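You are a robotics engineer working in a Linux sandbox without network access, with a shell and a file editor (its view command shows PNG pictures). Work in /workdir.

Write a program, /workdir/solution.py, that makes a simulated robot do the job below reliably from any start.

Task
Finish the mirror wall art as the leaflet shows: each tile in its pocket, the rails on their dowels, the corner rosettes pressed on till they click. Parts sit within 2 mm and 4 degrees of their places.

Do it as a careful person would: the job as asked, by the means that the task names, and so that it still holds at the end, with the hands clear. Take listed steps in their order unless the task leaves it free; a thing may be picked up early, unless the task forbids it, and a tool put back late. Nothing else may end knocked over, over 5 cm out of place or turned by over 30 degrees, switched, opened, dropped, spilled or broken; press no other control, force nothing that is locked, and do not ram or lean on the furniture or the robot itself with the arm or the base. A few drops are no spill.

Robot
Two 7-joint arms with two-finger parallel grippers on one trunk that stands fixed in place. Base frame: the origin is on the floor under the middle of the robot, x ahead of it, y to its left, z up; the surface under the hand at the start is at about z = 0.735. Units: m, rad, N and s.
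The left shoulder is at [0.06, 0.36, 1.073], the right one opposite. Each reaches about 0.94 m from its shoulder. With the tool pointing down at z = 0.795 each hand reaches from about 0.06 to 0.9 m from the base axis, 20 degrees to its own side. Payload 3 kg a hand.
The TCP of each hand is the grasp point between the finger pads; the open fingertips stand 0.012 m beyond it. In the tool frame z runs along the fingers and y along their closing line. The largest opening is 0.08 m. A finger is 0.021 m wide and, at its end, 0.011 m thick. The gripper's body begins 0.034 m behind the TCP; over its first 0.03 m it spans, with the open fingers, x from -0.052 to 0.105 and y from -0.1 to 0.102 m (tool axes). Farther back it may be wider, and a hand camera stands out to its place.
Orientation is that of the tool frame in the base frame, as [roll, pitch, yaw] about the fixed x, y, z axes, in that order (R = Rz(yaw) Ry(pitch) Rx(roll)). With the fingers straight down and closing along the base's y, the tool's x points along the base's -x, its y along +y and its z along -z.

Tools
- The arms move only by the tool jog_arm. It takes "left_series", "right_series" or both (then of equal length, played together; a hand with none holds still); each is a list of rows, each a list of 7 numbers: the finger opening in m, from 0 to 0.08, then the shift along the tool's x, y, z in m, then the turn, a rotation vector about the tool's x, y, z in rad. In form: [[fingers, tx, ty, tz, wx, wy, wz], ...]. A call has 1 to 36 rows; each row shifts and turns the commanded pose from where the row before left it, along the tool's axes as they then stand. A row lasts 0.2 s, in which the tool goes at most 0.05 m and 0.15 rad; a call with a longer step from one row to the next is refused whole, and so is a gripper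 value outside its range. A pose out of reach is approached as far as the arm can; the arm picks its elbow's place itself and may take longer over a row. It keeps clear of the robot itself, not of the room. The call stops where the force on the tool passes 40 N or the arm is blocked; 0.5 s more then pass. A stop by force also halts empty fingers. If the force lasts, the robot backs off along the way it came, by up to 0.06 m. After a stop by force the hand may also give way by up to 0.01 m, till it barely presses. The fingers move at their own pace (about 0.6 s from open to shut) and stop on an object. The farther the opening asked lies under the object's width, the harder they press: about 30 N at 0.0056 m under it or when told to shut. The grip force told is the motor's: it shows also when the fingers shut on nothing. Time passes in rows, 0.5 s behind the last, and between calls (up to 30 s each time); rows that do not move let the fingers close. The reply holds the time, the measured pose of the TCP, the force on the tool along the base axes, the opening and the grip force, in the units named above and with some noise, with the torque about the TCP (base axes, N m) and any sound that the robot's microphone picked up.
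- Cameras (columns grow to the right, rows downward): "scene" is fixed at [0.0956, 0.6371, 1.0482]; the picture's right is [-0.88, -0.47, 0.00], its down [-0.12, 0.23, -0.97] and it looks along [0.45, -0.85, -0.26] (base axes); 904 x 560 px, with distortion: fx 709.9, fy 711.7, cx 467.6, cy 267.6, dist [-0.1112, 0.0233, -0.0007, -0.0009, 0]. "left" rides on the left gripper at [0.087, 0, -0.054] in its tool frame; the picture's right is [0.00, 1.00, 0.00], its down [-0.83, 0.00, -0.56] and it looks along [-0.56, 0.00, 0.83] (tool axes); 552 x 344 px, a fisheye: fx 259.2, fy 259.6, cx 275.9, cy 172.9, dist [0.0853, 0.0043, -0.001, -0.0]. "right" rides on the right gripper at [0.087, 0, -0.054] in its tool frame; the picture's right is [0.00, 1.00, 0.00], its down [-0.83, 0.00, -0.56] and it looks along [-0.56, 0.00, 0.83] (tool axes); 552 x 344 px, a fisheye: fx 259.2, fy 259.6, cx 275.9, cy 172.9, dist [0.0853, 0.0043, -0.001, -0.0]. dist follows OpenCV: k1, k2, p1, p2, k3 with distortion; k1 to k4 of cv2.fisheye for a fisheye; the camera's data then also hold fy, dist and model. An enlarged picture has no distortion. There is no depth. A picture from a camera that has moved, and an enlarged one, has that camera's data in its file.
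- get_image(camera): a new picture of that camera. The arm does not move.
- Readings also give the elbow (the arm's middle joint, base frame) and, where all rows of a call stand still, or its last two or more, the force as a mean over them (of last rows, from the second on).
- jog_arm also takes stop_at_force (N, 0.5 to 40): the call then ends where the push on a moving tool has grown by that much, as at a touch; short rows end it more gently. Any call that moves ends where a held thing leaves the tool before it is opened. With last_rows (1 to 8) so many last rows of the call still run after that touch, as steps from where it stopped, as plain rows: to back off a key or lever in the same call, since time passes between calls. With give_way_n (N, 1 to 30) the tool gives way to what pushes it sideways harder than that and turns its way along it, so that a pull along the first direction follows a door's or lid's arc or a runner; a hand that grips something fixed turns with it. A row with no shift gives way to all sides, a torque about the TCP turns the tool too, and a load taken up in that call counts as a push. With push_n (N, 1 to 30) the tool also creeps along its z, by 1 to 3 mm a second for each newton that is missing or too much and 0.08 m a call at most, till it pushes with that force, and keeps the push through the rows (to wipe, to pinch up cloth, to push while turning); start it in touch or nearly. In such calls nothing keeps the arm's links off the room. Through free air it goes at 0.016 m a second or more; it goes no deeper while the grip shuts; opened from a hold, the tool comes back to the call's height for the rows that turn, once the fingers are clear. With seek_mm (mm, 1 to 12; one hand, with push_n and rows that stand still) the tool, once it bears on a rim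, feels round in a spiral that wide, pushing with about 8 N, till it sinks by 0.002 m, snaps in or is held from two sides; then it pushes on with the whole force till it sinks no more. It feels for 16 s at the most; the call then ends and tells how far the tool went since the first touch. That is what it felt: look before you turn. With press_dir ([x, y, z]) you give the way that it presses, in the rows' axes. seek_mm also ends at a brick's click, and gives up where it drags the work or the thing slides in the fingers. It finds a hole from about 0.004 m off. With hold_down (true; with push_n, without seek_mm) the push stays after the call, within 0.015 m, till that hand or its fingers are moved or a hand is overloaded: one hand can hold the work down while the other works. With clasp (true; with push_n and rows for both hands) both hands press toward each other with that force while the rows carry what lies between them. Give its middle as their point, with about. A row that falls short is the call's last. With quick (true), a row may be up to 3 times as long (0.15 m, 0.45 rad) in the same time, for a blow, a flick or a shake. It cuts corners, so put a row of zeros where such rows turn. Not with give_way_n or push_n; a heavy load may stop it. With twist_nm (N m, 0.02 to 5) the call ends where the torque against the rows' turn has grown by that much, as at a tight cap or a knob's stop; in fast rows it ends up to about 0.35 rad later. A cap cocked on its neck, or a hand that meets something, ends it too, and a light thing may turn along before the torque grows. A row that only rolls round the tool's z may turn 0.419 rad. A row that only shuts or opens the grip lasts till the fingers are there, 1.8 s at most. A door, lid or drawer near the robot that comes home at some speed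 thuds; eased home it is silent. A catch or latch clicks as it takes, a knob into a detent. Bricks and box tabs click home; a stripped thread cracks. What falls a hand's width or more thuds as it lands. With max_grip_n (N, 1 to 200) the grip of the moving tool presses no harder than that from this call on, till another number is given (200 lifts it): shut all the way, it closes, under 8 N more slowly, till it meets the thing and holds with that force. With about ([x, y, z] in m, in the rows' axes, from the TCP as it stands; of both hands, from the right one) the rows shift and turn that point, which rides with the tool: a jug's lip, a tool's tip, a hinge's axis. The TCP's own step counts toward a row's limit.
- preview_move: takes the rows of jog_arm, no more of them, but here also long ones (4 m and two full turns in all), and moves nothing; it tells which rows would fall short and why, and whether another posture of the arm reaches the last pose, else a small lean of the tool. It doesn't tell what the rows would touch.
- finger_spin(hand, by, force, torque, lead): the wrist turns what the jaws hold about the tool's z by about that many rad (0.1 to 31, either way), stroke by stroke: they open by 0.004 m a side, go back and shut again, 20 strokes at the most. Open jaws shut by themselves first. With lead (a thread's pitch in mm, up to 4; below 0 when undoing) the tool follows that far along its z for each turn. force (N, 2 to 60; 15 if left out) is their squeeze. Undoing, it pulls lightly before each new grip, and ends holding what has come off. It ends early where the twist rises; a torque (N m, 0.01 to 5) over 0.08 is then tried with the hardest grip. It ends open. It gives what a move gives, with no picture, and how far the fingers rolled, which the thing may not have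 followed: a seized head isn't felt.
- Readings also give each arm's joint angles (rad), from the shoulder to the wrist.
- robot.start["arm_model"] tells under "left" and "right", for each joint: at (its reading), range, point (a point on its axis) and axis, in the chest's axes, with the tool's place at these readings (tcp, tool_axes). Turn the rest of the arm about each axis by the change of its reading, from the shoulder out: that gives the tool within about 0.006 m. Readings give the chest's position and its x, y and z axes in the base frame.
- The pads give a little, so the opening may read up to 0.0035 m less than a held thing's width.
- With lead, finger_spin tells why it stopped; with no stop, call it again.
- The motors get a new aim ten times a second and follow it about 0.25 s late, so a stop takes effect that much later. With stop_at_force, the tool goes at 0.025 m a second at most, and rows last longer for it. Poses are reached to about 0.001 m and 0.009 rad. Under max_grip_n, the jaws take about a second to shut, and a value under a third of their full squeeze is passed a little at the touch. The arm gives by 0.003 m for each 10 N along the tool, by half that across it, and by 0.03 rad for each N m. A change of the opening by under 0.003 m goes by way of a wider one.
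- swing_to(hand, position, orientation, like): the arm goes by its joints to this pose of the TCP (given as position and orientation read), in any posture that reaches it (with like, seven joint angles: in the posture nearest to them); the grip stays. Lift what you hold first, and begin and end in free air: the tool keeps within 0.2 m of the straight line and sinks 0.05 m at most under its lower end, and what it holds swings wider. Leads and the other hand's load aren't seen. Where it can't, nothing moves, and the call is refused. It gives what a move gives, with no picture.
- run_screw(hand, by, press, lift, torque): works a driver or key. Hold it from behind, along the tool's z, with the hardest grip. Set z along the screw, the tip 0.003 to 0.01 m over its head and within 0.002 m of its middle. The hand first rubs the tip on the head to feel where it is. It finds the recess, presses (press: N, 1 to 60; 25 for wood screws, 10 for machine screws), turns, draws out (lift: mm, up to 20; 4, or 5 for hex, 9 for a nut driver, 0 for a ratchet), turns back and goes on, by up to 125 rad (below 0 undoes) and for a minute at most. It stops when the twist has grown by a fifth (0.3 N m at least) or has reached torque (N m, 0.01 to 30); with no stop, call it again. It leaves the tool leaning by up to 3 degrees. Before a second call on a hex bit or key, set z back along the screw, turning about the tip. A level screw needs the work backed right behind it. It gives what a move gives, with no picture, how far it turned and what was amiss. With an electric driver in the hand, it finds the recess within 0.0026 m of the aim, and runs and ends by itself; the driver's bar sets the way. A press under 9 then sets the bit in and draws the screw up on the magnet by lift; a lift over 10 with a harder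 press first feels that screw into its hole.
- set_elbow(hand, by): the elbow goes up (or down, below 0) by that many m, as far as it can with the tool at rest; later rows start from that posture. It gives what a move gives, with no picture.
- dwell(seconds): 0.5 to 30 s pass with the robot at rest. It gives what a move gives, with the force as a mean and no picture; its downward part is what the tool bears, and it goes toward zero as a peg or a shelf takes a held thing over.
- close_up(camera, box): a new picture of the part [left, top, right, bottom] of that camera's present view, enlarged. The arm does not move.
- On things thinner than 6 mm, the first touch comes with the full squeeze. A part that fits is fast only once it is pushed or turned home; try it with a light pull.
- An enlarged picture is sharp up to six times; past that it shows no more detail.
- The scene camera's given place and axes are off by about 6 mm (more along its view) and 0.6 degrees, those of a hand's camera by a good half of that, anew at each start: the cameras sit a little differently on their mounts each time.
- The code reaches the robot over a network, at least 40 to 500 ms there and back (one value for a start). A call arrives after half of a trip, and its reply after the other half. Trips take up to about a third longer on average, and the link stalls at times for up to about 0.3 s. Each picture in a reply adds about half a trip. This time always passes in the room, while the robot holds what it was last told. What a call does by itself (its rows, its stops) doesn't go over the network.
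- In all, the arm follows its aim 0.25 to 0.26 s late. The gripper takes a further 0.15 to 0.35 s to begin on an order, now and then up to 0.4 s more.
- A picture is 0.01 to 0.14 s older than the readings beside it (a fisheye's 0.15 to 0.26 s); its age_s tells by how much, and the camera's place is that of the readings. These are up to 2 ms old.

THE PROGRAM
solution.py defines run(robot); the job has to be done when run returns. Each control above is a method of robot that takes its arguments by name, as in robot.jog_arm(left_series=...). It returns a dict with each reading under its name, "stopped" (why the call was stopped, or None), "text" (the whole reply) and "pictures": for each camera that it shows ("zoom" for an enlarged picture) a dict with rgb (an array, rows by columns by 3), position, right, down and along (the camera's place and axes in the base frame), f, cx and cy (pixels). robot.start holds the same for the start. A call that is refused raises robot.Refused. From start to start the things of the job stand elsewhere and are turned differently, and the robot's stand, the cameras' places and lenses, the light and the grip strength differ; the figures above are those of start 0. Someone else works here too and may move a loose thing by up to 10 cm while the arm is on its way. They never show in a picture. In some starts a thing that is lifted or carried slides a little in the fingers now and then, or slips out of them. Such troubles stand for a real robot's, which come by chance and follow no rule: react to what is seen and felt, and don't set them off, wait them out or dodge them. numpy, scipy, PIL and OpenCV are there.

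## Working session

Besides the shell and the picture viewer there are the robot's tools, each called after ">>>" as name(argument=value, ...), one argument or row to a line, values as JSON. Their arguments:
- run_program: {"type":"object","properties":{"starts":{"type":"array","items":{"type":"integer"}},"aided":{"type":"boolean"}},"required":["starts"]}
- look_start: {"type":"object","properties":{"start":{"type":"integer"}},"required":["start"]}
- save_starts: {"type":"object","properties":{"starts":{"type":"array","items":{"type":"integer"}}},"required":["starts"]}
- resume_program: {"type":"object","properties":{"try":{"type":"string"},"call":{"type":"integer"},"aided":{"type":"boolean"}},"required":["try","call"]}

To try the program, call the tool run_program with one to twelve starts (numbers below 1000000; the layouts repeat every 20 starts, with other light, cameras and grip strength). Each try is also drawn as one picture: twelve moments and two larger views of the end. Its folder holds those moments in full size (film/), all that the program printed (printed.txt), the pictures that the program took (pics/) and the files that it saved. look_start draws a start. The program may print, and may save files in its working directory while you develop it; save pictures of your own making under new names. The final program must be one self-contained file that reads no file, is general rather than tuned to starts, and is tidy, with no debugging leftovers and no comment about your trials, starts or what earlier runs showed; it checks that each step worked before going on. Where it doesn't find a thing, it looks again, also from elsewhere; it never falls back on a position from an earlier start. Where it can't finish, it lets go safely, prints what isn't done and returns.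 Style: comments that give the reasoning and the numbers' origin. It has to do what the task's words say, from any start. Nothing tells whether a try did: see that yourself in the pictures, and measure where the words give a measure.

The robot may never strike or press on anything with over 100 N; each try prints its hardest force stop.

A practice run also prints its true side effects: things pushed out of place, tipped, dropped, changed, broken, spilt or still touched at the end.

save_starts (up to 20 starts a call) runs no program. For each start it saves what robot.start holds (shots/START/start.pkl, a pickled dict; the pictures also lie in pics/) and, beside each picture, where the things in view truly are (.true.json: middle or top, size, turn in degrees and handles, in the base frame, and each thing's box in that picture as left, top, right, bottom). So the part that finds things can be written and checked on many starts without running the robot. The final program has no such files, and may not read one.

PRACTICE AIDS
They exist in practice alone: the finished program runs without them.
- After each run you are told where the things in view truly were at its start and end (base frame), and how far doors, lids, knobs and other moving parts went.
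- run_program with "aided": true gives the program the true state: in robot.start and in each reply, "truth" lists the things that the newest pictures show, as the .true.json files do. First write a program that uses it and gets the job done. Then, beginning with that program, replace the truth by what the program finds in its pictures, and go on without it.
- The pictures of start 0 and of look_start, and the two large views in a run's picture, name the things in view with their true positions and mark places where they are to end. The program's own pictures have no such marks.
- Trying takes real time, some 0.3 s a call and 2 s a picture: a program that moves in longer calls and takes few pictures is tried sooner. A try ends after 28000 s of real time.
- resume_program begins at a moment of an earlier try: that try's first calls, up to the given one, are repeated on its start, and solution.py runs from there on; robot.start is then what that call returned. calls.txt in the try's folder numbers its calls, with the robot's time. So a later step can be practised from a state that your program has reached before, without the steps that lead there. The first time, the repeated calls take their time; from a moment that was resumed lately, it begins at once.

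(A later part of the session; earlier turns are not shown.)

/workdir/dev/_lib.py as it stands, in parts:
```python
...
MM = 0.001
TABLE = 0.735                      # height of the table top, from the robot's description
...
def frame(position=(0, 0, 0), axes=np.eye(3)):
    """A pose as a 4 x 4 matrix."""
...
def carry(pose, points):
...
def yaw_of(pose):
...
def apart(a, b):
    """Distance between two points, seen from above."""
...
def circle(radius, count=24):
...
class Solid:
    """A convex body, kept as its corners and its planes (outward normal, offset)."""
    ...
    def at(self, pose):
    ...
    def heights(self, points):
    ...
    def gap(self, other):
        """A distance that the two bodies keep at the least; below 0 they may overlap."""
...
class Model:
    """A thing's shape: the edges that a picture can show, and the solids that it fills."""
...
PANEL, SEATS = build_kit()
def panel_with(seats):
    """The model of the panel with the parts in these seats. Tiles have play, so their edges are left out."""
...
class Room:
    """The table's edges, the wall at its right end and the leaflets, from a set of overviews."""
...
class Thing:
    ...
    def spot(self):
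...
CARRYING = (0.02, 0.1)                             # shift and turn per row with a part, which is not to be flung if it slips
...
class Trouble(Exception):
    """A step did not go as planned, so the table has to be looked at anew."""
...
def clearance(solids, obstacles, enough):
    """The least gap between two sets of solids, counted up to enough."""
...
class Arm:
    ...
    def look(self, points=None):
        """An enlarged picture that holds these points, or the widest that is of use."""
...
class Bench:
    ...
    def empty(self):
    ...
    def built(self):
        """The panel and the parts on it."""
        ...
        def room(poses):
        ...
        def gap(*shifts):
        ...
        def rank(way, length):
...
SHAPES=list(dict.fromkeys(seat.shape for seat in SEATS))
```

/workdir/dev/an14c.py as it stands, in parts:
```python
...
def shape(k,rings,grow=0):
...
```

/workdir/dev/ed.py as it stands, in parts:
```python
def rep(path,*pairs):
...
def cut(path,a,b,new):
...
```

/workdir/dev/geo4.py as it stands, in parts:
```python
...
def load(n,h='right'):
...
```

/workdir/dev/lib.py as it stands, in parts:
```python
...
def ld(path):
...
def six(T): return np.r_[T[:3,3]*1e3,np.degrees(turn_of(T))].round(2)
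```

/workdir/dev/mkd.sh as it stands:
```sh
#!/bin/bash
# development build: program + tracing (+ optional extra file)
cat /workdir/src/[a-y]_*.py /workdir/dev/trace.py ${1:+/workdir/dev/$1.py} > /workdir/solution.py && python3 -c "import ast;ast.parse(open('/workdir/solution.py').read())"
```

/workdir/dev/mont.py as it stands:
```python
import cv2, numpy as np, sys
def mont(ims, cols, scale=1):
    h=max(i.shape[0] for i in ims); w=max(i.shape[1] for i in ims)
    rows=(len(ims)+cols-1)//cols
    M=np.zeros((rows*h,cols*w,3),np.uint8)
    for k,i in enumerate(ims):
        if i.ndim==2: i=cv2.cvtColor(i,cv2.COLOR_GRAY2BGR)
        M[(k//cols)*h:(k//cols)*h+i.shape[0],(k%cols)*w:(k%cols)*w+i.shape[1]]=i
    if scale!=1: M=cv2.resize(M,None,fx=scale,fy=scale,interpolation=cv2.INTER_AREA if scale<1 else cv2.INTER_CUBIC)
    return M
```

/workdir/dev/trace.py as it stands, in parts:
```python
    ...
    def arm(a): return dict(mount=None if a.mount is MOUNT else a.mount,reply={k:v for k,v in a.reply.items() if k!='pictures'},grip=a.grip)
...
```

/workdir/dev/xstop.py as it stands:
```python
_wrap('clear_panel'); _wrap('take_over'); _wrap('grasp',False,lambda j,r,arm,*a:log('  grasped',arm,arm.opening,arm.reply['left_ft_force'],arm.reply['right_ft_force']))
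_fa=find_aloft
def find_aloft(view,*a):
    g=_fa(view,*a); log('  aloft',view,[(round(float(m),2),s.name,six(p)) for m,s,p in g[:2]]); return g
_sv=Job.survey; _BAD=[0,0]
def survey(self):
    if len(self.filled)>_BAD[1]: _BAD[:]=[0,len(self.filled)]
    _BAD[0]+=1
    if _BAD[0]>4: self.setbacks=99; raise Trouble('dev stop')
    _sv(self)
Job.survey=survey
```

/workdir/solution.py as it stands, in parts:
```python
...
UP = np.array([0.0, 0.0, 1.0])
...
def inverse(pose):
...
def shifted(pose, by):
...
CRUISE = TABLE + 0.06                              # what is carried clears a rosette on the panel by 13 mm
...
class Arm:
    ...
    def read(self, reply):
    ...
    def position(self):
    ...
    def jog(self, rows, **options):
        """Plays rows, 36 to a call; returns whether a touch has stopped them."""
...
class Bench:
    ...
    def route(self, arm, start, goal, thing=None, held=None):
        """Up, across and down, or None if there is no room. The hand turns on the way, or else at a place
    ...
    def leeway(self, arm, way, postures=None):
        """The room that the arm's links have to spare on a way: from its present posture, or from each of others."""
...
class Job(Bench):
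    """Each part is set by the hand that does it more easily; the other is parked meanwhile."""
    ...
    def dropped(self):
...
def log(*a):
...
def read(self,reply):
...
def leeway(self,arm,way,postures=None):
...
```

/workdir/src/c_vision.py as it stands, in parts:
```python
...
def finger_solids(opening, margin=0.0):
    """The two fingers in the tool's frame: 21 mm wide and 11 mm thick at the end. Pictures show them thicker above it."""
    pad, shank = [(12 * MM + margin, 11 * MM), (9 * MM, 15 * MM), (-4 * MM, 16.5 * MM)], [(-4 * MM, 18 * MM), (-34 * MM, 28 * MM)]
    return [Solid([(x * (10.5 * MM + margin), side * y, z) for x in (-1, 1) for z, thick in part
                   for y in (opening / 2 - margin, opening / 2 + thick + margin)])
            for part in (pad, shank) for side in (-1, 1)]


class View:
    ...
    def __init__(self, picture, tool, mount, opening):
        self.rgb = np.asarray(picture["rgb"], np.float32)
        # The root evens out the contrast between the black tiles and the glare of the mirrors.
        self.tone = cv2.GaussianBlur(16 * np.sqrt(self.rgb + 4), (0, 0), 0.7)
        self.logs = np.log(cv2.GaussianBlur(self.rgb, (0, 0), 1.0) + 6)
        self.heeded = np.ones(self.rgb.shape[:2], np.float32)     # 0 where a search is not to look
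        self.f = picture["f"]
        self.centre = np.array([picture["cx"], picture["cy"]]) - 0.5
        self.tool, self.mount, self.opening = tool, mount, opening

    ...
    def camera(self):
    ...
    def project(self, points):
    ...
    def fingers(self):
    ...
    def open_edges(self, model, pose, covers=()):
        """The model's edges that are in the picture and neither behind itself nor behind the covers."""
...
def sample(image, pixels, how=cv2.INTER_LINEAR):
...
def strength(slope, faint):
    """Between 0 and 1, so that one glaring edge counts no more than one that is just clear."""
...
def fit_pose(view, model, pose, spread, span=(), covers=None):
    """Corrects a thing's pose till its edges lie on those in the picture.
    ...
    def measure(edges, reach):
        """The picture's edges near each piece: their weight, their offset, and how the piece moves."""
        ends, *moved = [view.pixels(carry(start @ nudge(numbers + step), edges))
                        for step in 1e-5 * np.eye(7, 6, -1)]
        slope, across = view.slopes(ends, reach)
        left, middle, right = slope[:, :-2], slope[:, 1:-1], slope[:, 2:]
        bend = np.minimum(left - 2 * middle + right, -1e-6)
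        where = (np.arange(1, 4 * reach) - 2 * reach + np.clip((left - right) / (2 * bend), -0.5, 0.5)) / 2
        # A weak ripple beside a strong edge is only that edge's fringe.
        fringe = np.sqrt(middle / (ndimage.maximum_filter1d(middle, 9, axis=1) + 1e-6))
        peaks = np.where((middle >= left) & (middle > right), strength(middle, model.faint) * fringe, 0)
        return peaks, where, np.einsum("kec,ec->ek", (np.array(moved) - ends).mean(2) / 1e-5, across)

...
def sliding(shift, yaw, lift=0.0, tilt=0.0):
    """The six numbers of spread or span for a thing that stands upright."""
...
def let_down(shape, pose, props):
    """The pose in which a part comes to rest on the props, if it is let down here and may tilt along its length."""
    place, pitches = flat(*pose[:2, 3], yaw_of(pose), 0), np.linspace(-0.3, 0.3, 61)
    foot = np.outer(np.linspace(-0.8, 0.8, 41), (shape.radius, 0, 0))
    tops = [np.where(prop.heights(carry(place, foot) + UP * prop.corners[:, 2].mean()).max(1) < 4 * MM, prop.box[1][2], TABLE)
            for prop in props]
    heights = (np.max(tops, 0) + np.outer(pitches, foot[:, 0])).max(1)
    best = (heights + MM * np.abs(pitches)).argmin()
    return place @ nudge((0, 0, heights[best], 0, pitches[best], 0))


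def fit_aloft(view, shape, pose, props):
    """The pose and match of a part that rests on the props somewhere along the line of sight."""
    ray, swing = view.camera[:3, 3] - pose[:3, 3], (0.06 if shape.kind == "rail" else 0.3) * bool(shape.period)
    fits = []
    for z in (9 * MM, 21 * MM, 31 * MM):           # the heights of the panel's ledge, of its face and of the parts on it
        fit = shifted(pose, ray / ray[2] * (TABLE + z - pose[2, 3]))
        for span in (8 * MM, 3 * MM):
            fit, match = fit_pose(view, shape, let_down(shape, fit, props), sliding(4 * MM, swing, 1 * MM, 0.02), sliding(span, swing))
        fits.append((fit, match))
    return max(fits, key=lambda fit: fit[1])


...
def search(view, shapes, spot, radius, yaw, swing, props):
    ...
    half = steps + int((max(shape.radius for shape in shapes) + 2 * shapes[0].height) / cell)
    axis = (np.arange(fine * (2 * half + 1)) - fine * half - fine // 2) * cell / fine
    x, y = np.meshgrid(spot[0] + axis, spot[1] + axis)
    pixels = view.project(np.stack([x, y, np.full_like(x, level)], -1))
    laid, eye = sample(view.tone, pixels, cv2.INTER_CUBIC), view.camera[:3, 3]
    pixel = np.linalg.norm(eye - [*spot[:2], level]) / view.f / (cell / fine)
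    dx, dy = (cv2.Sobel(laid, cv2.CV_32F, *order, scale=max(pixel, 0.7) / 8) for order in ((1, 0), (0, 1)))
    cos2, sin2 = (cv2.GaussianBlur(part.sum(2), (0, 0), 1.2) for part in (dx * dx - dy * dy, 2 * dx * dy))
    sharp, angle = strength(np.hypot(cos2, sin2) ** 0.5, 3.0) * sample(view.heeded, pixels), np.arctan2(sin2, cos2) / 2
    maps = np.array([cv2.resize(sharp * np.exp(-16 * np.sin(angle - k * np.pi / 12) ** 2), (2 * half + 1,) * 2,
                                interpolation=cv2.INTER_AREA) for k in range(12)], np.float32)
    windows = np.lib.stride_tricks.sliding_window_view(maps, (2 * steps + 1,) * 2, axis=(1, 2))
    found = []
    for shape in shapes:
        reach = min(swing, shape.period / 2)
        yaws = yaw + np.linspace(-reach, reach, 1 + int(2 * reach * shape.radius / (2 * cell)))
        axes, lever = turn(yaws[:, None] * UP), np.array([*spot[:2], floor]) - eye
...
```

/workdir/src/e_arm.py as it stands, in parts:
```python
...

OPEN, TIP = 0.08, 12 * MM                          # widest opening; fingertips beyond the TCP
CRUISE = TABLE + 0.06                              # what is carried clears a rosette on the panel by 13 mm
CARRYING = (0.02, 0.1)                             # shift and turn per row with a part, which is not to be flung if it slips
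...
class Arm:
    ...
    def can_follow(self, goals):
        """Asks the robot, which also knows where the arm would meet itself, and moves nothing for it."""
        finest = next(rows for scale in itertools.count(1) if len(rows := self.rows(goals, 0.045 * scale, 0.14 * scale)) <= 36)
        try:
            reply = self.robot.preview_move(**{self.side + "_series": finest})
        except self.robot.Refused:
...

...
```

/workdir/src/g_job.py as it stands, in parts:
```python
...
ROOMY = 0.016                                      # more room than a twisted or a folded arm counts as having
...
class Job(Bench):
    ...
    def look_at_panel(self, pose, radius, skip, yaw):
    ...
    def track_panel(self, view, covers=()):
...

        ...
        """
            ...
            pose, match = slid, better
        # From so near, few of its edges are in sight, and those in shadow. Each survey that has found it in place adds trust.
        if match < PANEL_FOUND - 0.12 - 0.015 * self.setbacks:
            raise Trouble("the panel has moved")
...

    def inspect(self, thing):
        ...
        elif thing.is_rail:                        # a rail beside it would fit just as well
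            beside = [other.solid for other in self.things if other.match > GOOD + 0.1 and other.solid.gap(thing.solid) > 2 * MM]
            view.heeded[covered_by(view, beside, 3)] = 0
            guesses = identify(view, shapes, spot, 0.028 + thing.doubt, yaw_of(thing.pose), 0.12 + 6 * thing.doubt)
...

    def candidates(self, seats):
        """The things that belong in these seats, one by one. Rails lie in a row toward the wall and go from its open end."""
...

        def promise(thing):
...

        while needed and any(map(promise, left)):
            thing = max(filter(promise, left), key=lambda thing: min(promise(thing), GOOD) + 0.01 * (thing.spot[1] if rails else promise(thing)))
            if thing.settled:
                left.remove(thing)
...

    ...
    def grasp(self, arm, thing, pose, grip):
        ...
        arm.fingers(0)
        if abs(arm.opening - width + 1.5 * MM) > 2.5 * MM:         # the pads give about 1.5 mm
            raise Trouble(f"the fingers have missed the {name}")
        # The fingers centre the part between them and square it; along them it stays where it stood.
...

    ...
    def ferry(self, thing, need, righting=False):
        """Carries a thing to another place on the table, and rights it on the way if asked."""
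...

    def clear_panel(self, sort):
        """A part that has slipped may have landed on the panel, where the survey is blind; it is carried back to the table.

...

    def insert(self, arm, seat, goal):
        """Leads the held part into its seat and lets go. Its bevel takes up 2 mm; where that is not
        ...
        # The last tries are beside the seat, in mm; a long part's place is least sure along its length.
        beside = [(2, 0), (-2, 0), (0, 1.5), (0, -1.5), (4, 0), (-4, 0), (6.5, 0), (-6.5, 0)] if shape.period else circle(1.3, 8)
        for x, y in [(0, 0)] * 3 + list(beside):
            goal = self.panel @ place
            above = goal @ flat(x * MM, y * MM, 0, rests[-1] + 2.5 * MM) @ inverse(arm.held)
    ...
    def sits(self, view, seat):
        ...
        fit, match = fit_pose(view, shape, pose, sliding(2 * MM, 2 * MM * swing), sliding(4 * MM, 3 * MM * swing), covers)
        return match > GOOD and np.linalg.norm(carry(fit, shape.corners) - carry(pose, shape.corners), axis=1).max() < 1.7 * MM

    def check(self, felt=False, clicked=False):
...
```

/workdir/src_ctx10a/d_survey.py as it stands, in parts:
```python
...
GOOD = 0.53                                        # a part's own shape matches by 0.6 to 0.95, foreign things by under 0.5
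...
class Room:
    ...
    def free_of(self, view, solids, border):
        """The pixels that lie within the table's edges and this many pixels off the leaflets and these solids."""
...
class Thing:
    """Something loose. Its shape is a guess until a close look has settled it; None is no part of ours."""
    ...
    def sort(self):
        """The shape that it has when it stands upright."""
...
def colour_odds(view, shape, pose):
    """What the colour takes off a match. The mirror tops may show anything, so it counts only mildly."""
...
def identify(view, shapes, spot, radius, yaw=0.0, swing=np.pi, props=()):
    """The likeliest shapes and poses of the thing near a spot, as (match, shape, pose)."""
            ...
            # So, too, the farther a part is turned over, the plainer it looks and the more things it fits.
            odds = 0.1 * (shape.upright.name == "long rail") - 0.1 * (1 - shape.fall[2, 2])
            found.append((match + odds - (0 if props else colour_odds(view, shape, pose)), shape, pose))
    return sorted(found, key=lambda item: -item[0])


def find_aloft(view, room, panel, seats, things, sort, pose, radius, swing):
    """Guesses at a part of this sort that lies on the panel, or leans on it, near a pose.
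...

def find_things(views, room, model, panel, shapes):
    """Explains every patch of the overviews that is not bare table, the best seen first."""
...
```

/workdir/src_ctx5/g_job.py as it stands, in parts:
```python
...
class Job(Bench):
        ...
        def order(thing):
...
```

```bash
cd /workdir/dev; cat > _e.py <<'E'
from ed import *
rep('c_vision.py','''        self.f = picture["f"]
''','''        self.faint = 0.0                           # raised where fainter edges than this are only the ground's pattern
        self.f = picture["f"]
''','strength(middle, model.faint)','strength(middle, max(model.faint, view.faint))',
'''    sharp, angle = strength(np.hypot(cos2, sin2) ** 0.5, 3.0) * sample(view.heeded, pixels), np.arctan2(sin2, cos2) / 2
''','''    sharp = strength(np.hypot(cos2, sin2) ** 0.5, max(shapes[0].faint, view.faint)) * sample(view.heeded, pixels)
    angle = np.arctan2(sin2, cos2) / 2
''')
rep('d_survey.py','''            odds = 0.1 * (shape.upright.name == "long rail") - 0.1 * (1 - shape.fall[2, 2])
            found.append((match + odds - (0 if props else colour_odds(view, shape, pose)), shape, pose))
''','''            longer, plainer = 0.1 * (shape.upright.name == "long rail"), 0.1 * (1 - shape.fall[2, 2])
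            odds = -plainer / 2 if props else longer - plainer - colour_odds(view, shape, pose)
            found.append((match + odds, shape, pose))
''')
cut('d_survey.py','def find_aloft(','def find_things(','''def find_aloft(view, others, pose, radius, swing, sort, room, panel, seats):
    """Guesses at a part of this sort that lies on the panel, or leans on it, near a pose.

    The search passes over what could be mistaken for it: the other solids, the streaks in the panel's
    face, the parts of its kind that are in their seats, and for a straight part the panel's own edges.
    """
    lines = [carry(seat.pose, seat.shape.edges) for seat in seats if seat.shape.kind == sort.kind]
    model = Model(np.vstack([PANEL.edges[:None if sort.period else 1], *lines]), panel_with(seats).solids)
    width = int(3 * MM * view.f / np.linalg.norm(view.camera[:3, 3] - panel[:3, 3])) + 1
    view.heeded[:], view.faint = room.free_of(view, view.fingers() + others, width), PANEL.faint
    for line in view.project(carry(panel, view.open_edges(model, panel))):
        cv2.line(view.heeded, *np.rint(line).astype(int), 0, width)
    props = [solid.at(panel) for solid in model.solids]
    return [(match, shape, found) for match, shape, found
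            in identify(view, [sort, *sort.fallen], pose[:3, 3], radius, yaw_of(pose), swing, props)
            if match > GOOD - 0.15 and found[2, 3] > TABLE + 3 * MM]


''')
cut('g_job.py','    def clear_panel(','    def insert(','''    def seek_on_panel(self, sort):
        """The thing of this sort that lies on the panel, if any. Each likely place of a wide view gets a close look."""
        find = functools.partial(find_aloft, sort=sort, room=self.room, panel=self.panel, seats=self.filled)
        others = [thing.solid for thing in self.things
                  if thing.match > GOOD + 0.15 or clearance([thing.solid], self.built(), 0.015) >= 0.015]
        skip, passed = (self.surveys + 1) % 3, []
        wide = self.look_at_panel(frame(self.panel[:3, 3]), 0.18 + sort.radius / 2, skip, None)
        while len(passed) < 3 and (rough := find(wide, others + passed, self.panel, 0.2, np.pi)):
            pose = rough[0][2]
            guesses = find(self.look_at_panel(frame(pose[:3, 3]), sort.radius + 0.04, skip, None), others, pose, 0.025, 0.2)
            if guesses and guesses[0][0] > 0.59:   # from near, a part matches by 0.63 to 0.82, a streak by 0.55 at most
                return Thing(guesses)
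            passed.append(Thing(rough).solid)
        return None

    def clear_panel(self, sort):
        """If the table is short of a part that has slipped, it may be on the panel, where the survey is blind.
        From there it is carried back to the table."""
        seats = [seat for seat in self.empty() if seat.shape is sort]
        on_table = sum(clearance([thing.solid], self.built(), 0) > -3 * MM for thing in self.candidates(seats))
        thing = on_table < len(seats) and self.seek_on_panel(sort)
        if thing:
            self.things = [other for other in self.things if other.solid.gap(thing.solid) > 0] + [thing]
            if not (self.ferry(thing, ROOMY) or self.ferry(thing, 0.0)):
                raise Trouble(f"a {sort.name} lies on the panel, out of reach")

''')
rep('g_job.py','''        if abs(arm.opening - width + 1.5 * MM) > 2.5 * MM:         # the pads give about 1.5 mm
''','''        # The pads give about 1.5 mm. A part that leans on the panel may be caught across its corners.
        if abs(arm.opening - width + 1.5 * MM) > (10 if thing.aloft else 2.5) * MM:
''')
E
python3 _e.py; grep -n "aloft" ../src/*.py; ls ../runs/049_start116/ | head -30; cat st.py 2>/dev/null | head -40; ls
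```

```text
../src/c_vision.py:161:def fit_aloft(view, shape, pose, props):
../src/c_vision.py:238:        pose, match = (fit_aloft(view, shape, pose, props) if props else
../src/d_survey.py:174:    def aloft(self):
../src/d_survey.py:217:def find_aloft(view, others, pose, radius, swing, sort, room, panel, seats):
../src/f_plan.py:22:def grips(shape, ferrying=False, aloft=False):
../src/f_plan.py:32:    tips = 3 * MM if ferrying and not aloft and shape.kind != "rosette" else TIPS[shape.kind]
../src/f_plan.py:121:        for cost, grip in grips(thing.shape, ferrying, thing.aloft):
../src/g_job.py:245:        free = np.array([shape.kind != "rail", 1, thing.aloft, 0, 0, bool(shape.period) / shape.radius])
../src/g_job.py:246:        pose, match = fit_pose(view, shape, thing.pose, 2 * MM * free + sliding(0, 0, 0, 0.03 * thing.aloft), 4 * MM * free)
../src/g_job.py:262:        if abs(arm.opening - width + 1.5 * MM) > (10 if thing.aloft else 2.5) * MM:
../src/g_job.py:372:        find = functools.partial(find_aloft, sort=sort, room=self.room, panel=self.panel, seats=self.filled)
calls.txt
film
film.png
joints.txt
log.txt
pics
printed.txt
solution.py
start.pkl
state115.pkl
state136.pkl
state168.pkl
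state186.pkl
state210.pkl
state231.pkl
state258.pkl
state281.pkl
state301.pkl
state326.pkl
state338.pkl
state41.pkl
state434.pkl
state68.pkl
state91.pkl
survey1.pkl
survey2.pkl
survey3.pkl
survey4.pkl
survey5.pkl
survey6.pkl
from lib import *
import time
CAL=pickle.load(open('cal.pkl','rb'))
def tname(t):
    if 'tile' in t['name']: return f"{t['name'].split()[0]} tile {t['size'][0]*1e3:.0f} x {t['size'][1]*1e3:.0f}"
    if 'rail' in t['name']: return t['name'].split()[0]+' rail'
    return 'rosette' if 'rosette' in t['name'] else t['name']
def px(P): return np.rint(np.c_[(0.55-P[:,1])/CELL,(1.1-P[:,0])/CELL]).astype(np.int32)
def plan_picture(room,panel,things):
    im=np.zeros(room.bare.shape+(3,),np.uint8); im[room.seen]=60; im[room.bare]=(140,110,80); im=im[::-1,::-1].copy()
    for so in room.leaflets+[room.wall]+[x.at(panel) for x in PANEL.solids]: cv2.polylines(im,[cv2.convexHull(px(so.corners))],True,(0,255,255))
    for t in things:
        for so in [t.solid]: cv2.polylines(im,[cv2.convexHull(px(so.corners))],True,(0,255,0) if t.match>.45 else (0,0,255))
        nm=t.shape.name.replace(' tile ','').split(' x')[0] if t.shape else '?'
        cv2.putText(im,f"{nm[0]}{nm[-2:]} {t.match*100:.0f}",tuple(px(t.spot[None])[0]+[-20,-14]),0,.4,(255,255,255))
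    return im[80:620]
if __name__=='__main__':
  ims=[]
  for s in map(int,sys.argv[1:]):
    d=sv.load(s); mount,panel=CAL[s]; t0=time.time()
    V=[mk(d[f's{k}'],mount if d[f's{k}']['hand']=='right' else None) for k in range(6)]
    room=Room(V); g=room.panel_guess(); room.find_leaflets(panel); t1=time.time()
    th=find_things(V,room,panel,SHAPES)
    o=[]
    for t in sv.truth(s):
        if 'panel' in t['name']: continue
        k=min(th,key=lambda x:apart(x.spot,t['centre'])); e=apart(k.spot,t['centre'])
        if e>0.008 or not k.shape or k.shape.name!=tname(t): o.append(f"{tname(t)}: {e*1e3:.0f}mm {[(round(m,2),sh.name) for m,sh,_ in k.guesses[:3]]}")
    print(s,'front %.3f end %.3f level %.2f'%(room.front,room.end,room.level),'panel err',round(apart(g[:3,3],panel[:3,3])*1e3,1),round(np.degrees(wrap(2*(yaw_of(g)-yaw_of(panel)))/2),1),len(th),round(t1-t0,1),round(time.time()-t1,1)); [print('    ',x) for x in o]
    ims.append(plan_picture(room,panel,th))
  cv2.imwrite('t.png',mont(ims,2))
_e.py
_lib.py
a14.txt
a18.txt
a4.txt
a8.txt
an13.py
an14.py
an14b.py
an14c.py
an14d.py
an14e.py
an15.py
an15b.py
an15c.py
an20.py
an21.py
an22.py
an23.py
an24.py
an25.py
an26.py
an27.py
an28.py
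an29.py
an30.py
an31.py
an32.py
an33.py
an34.py
an35.py
an36.py
an37.py
an38.py
an39.py
an40.py
an41.py
an50.py
an51.py
an52.py
an53.py
an54.py
an55.py
an56.py
an57.py
an58.py
an59.py
an60.py
ba.py
ba2.py
base.py
bev.py
cal.pkl
cal.py
ed.py
f.sh
fake.py
geo.py
geo2.py
geo3.py
geo4.py
ins.py
insp.pkl
kin.py
kin2.py
kin2.txt
kin3.py
kin_all.txt
lg.sh
lib.py
m0.png
m12.png
m6.png
mk.sh
mkd.sh
mont.py
o.png
o2.png
obs.pkl
p1.py
p2.py
p3.py
p4.py
p5.py
p6.py
p7.py
p8.py
panel_ortho.png
plan.py
pockets.pkl
res.py
resurvey.py
st.py
st2.py
stuck.py
stuck14.pkl
stuck18.pkl
stuck4.pkl
stuck8.pkl
sv.py
t.png
t2.png
things0.pkl
things1.pkl
things10.pkl
things11.pkl
things12.pkl
things13.pkl
things14.pkl
things15.pkl
things16.pkl
things17.pkl
things18.pkl
things19.pkl
things2.pkl
things3.pkl
things4.pkl
things5.pkl
things6.pkl
things7.pkl
things8.pkl
things9.pkl
tiles.pkl
trace.py
tt.py
views.pkl
x.pkl
x1.py
x2.py
x3.py
x4.py
xbase.py
xdrag.py
xdrop.py
xdrop1.py
xdrop2.py
xexp.py
xmeet.py
xprev.py
xrails.py
xroll.py
xstop.py
xsurvey.py
xswing.py
xtruth.py
```

```bash
cd /workdir/dev; cat > an61.py <<'E'
from lib import *
import re,glob,time
N={s.name:s for u in SHAPES for s in [u]+u.fallen}
def room_of(run):
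    s=pickle.load(open(sorted(glob.glob(f'/workdir/runs/{run}/state*.pkl'))[0],'rb')); r=Room.__new__(Room); r.front,r.end=s['room']['front'],s['room']['end']; r.leaflets=[Solid(c) for c in s['leaflets']]; return r
for run,n,name,true in (('049_start110',66,'silver tile 57 x 20',(591,-175)),('049_start110',177,'long rail',(617,-439)),('049_start116',84,'long rail',(488,-458)),('049_start116',99,'long rail',(488,-458)),('049_start116',131,'long rail',(488,-458)),('049_start115',115,'long rail',None),('049_start119',61,'black tile 40 x 20',(559,-196)),('045_start5',34,'long rail',(482,-320)),('045_start2',38,'long rail',(494,-280))):
    v,z=ld(f'/workdir/runs/{run}/v{n}.pkl'); room=room_of(run); passed=[]; t=time.time()
    seats=[SEATS[i] for i in z['filled']] if '045' not in run else []
    print(run,n,true)
    for k in range(3):
        g=find_aloft(v,passed,z['panel'],0.2,np.pi,N[name],room,z['panel'],seats)
        if not g: break
        print('   ',[(round(float(m),2),s.name,six(p)[[0,1,2,5]].round(0).tolist()) for m,s,p in g[:2]],round(time.time()-t),flush=True)
        if true and apart(g[0][2][:2,3]*1e3,true)<25: break
        passed.append(Thing(g).solid)
E
export OMP_NUM_THREADS=1 OPENBLAS_NUM_THREADS=1; python3 an61.py
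```

```text
049_start110 66 (591, -175)
049_start110 177 (617, -439)
    [(0.67, 'long rail', [619.0, -439.0, 746.0, -151.0]), (0.5, 'long rail upside down', [619.0, -439.0, 744.0, -152.0])] 13
049_start116 84 (488, -458)
    [(0.43, 'long rail', [493.0, -449.0, 749.0, -148.0]), (0.41, 'long rail upside down', [492.0, -448.0, 748.0, -148.0])] 13
049_start116 99 (488, -458)
    [(0.48, 'long rail', [496.0, -455.0, 744.0, -152.0]), (0.47, 'long rail upside down', [494.0, -451.0, 746.0, 29.0])] 14
049_start116 131 (488, -458)
    [(0.42, 'long rail', [488.0, -447.0, 748.0, -153.0]), (0.42, 'long rail upside down', [487.0, -447.0, 748.0, 26.0])] 17
049_start115 115 None
    [(0.51, 'long rail on its other side', [336.0, -205.0, 756.0, 89.0]), (0.51, 'long rail on its side', [336.0, -205.0, 756.0, -91.0])] 17
    [(0.42, 'long rail', [428.0, -206.0, 765.0, -81.0]), (0.41, 'long rail on its other side', [438.0, -210.0, 756.0, 101.0])] 31
    [(0.49, 'long rail', [387.0, -211.0, 756.0, -80.0]), (0.38, 'long rail upside down', [387.0, -209.0, 756.0, -78.0])] 43
049_start119 61 (559, -196)
    [(0.79, 'black tile 40 x 20', [559.0, -196.0, 756.0, -112.0])] 0
045_start5 34 (482, -320)
    [(0.77, 'long rail', [480.0, -320.0, 756.0, -173.0]), (0.67, 'long rail upside down', [480.0, -320.0, 756.0, 7.0])] 13
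045_start2 38 (494, -280)
    [(0.71, 'long rail', [495.0, -280.0, 756.0, -162.0]), (0.55, 'long rail on its other side', [495.0, -281.0, 756.0, 18.0])] 11
```

```bash
cd /workdir; cat > src/a_doc.py <<'E'
"""Finishes the mirror wall art: ten tiles, four rails and four rosettes, in the leaflet's order.

The hand cameras survey the table and calibrate themselves on the panel. Everything is found by
fitting its known shape to the edges in the pictures. Each part is then looked at from close by,
taken, looked at again in the hand, led into its seat by touch and checked there with a picture.
A part that no arm can take straight to its seat is first carried or dragged into the open, and
one that has fallen over is stood up. After any trouble the table is surveyed anew.
"""
E
python3 - <<'E'
import re,glob,ast
s=''.join(open(f).read() for f in sorted(glob.glob('/workdir/src/[a-y]_*.py')))
print([f for f in sorted(glob.glob('/workdir/src/[a-y]_*.py'))])
t=ast.parse(s)
names=set()
for n in ast.walk(t):
    if isinstance(n,(ast.FunctionDef,ast.ClassDef)): names.add(n.name)
    if isinstance(n,ast.Name) and isinstance(n.ctx,ast.Store): names.add(n.id)
    if isinstance(n,ast.Attribute) and isinstance(n.ctx,ast.Store): names.add(n.attr)
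    if isinstance(n,ast.arg): names.add(n.arg)
print([n for n in names if len(re.findall(r'\b'+n+r'\b',s))<2])
# unused locals
for f in ast.walk(t):
    if isinstance(f,ast.FunctionDef):
        st={n.id for n in ast.walk(f) if isinstance(n,ast.Name) and isinstance(n.ctx,ast.Store)}|{a.arg for a in f.args.args}
        ld={n.id for n in ast.walk(f) if isinstance(n,ast.Name) and isinstance(n.ctx,ast.Load)}
        if st-ld-{'_','self'}: print(f.name,st-ld-{'_','self'})
import collections
print(sorted(collections.Counter(len(l)//5*5 for l in s.split('\n') if len(l)>115).items()))
for i,l in enumerate(s.split('\n')):
    if len(l)>125: print(i,len(l),l.strip()[:90])
E
cat > dev/xdrop3.py <<'E'
# dev: drops shortly after lift-off, to practise the recovery
_TODO={'rail':[1,0,1,0,1,0,1,0],'rosette':[1,0,0,1]}
_ins=Job.insert
def _truth(arm,kind):
    r=arm.robot.get_image(camera='scene')
    return [(t['centre'],t['yaw'],t['tilt']) for t in r.get('truth',[]) if kind in t['name']]
def insert(self,arm,seat,goal):
    todo=_TODO.get(seat.shape.kind)
    if not todo or not todo.pop(0): return _ins(self,arm,seat,goal)
    thing=arm.load; rng=np.random.default_rng(int(abs(arm.position[0])*1e6))
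    top=shifted(goal@inverse(arm.held),UP*(CRUISE-0.01-goal[2,3])); self.worked_at+=[top[:3,3]]
    way=self.route(arm,arm.pose,top,thing,arm.held)
    if self.leeway(arm,way)<-5*MM: todo.insert(0,0); return _ins(self,arm,seat,goal)
    rows=arm.rows([g for g in way for _ in range(2)]+[way[-1]]*2,*CARRYING); k=int(rng.integers(3,9))
    for r in rows[k:]: r[0]=arm.span+.012
    arm.dropped.add(thing.sort); arm.load=None; arm.grip=arm.span+.012; arm.jog(rows)
    log('X dropped',thing,k,len(rows),self.panel,_truth(arm,seat.shape.kind))
    raise Trouble('injected drop')
Job.insert=insert
E
sed -i 's/def find_aloft(view,\*a):/def find_aloft(view,*a,**k):/; s/g=_fa(view,\*a)/g=_fa(view,*a,**k)/' dev/xstop.py; cat dev/xstop.py >> dev/xdrop3.py; dev/mkd.sh xdrop3; head -12 solution.py
```

```text
['/workdir/src/a_doc.py', '/workdir/src/a_geom.py', '/workdir/src/b_kit.py', '/workdir/src/c_vision.py', '/workdir/src/d_survey.py', '/workdir/src/e_arm.py', '/workdir/src/f_plan.py', '/workdir/src/g_job.py']
['TIP']
[(115, 26), (120, 35), (125, 11), (130, 1), (135, 1), (145, 1)]
297 130 pad, shank = [(12 * MM + margin, 11 * MM), (9 * MM, 15 * MM), (-4 * MM, 16.5 * MM)], [(-4 
439 126 tops = [np.where(prop.heights(carry(place, foot) + UP * prop.corners[:, 2].mean()).max(1) 
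453 135 fit, match = fit_pose(view, shape, let_down(shape, fit, props), sliding(4 * MM, swing, 1 *
1035 127 finest = next(rows for scale in itertools.count(1) if len(rows := self.rows(goals, 0.045 *
1558 126 # From so near, few of its edges are in sight, and those in shadow. Each survey that has f
1574 129 beside = [other.solid for other in self.things if other.match > GOOD + 0.1 and other.solid
1602 145 thing = max(filter(promise, left), key=lambda thing: min(promise(thing), GOOD) + 0.01 * (t
1786 129 beside = [(2, 0), (-2, 0), (0, 1.5), (0, -1.5), (4, 0), (-4, 0), (6.5, 0), (-6.5, 0)] if s
1831 127 return match > GOOD and np.linalg.norm(carry(fit, shape.corners) - carry(pose, shape.corne
"""Finishes the mirror wall art: ten tiles, four rails and four rosettes, in the leaflet's order.

The hand cameras survey the table and calibrate themselves on the panel. Everything is found by
fitting its known shape to the edges in the pictures. Each part is then looked at from close by,
taken, looked at again in the hand, led into its seat by touch and checked there with a picture.
A part that no arm can take straight to its seat is first carried or dragged into the open, and
one that has fallen over is stood up. After any trouble the table is surveyed anew.
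"""
import functools
import itertools

import cv2
```

```bash
cd /workdir/dev; cat > _e.py <<'E'
from ed import *
rep('e_arm.py','''OPEN, TIP = 0.08, 12 * MM                          # widest opening; fingertips beyond the TCP
''','''OPEN = 0.08                                        # the fingers' widest opening
''','''        finest = next(rows for scale in itertools.count(1) if len(rows := self.rows(goals, 0.045 * scale, 0.14 * scale)) <= 36)
''','''        ever_coarser = (self.rows(goals, 0.045 * scale, 0.14 * scale) for scale in itertools.count(1))
        finest = next(rows for rows in ever_coarser if len(rows) <= 36)
''')
rep('c_vision.py','''    pad, shank = [(12 * MM + margin, 11 * MM), (9 * MM, 15 * MM), (-4 * MM, 16.5 * MM)], [(-4 * MM, 18 * MM), (-34 * MM, 28 * MM)]
''','''    pad = [(12 * MM + margin, 11 * MM), (9 * MM, 15 * MM), (-4 * MM, 16.5 * MM)]       # z and thickness
    shank = [(-4 * MM, 18 * MM), (-34 * MM, 28 * MM)]
''','''    """The two fingers in the tool's frame: 21 mm wide and 11 mm thick at the end. Pictures show them thicker above it."""
''','''    """The fingers in the tool's frame: 21 mm wide and 11 mm thick at the end. Pictures show them thicker above it."""
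''','''    tops = [np.where(prop.heights(carry(place, foot) + UP * prop.corners[:, 2].mean()).max(1) < 4 * MM, prop.box[1][2], TABLE)
            for prop in props]
''','''    tops = [np.where(prop.heights(carry(place, foot) + UP * prop.corners[:, 2].mean()).max(1) < 4 * MM,
                     prop.box[1][2], TABLE) for prop in props]
''','''            fit, match = fit_pose(view, shape, let_down(shape, fit, props), sliding(4 * MM, swing, 1 * MM, 0.02), sliding(span, swing))
''','''            fit, match = fit_pose(view, shape, let_down(shape, fit, props),
                                  sliding(4 * MM, swing, 1 * MM, 0.02), sliding(span, swing))
''')
rep('g_job.py','''        # From so near, few of its edges are in sight, and those in shadow. Each survey that has found it in place adds trust.
''','''        # From so near, few of its edges are in sight, and those in shadow.
        # Each survey that has found it in place adds trust.
''','''            beside = [other.solid for other in self.things if other.match > GOOD + 0.1 and other.solid.gap(thing.solid) > 2 * MM]
''','''            beside = [other.solid for other in self.things
                      if other.match > GOOD + 0.1 and other.solid.gap(thing.solid) > 2 * MM]
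''','''        while needed and any(map(promise, left)):
            thing = max(filter(promise, left), key=lambda thing: min(promise(thing), GOOD) + 0.01 * (thing.spot[1] if rails else promise(thing)))
''','''        def rank(thing):
            return min(promise(thing), GOOD) + 0.01 * (thing.spot[1] if rails else promise(thing))

        while needed and any(map(promise, left)):
            thing = max(filter(promise, left), key=rank)
''','''        beside = [(2, 0), (-2, 0), (0, 1.5), (0, -1.5), (4, 0), (-4, 0), (6.5, 0), (-6.5, 0)] if shape.period else circle(1.3, 8)
        for x, y in [(0, 0)] * 3 + list(beside):
''','''        beside = [(2, 0), (-2, 0), (0, 1.5), (0, -1.5), (4, 0), (-4, 0), (6.5, 0), (-6.5, 0)]
        for x, y in [(0, 0)] * 3 + list(beside if shape.period else circle(1.3, 8)):
''','''        return match > GOOD and np.linalg.norm(carry(fit, shape.corners) - carry(pose, shape.corners), axis=1).max() < 1.7 * MM
''','''        off = np.linalg.norm(carry(fit, shape.corners) - carry(pose, shape.corners), axis=1).max()
        return match > GOOD and off < 1.7 * MM
''')
E
python3 _e.py; cd ..; dev/mkd.sh xdrop3; cat src/[a-y]_*.py | awk 'length>120' | wc -l
```

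```text
32
```

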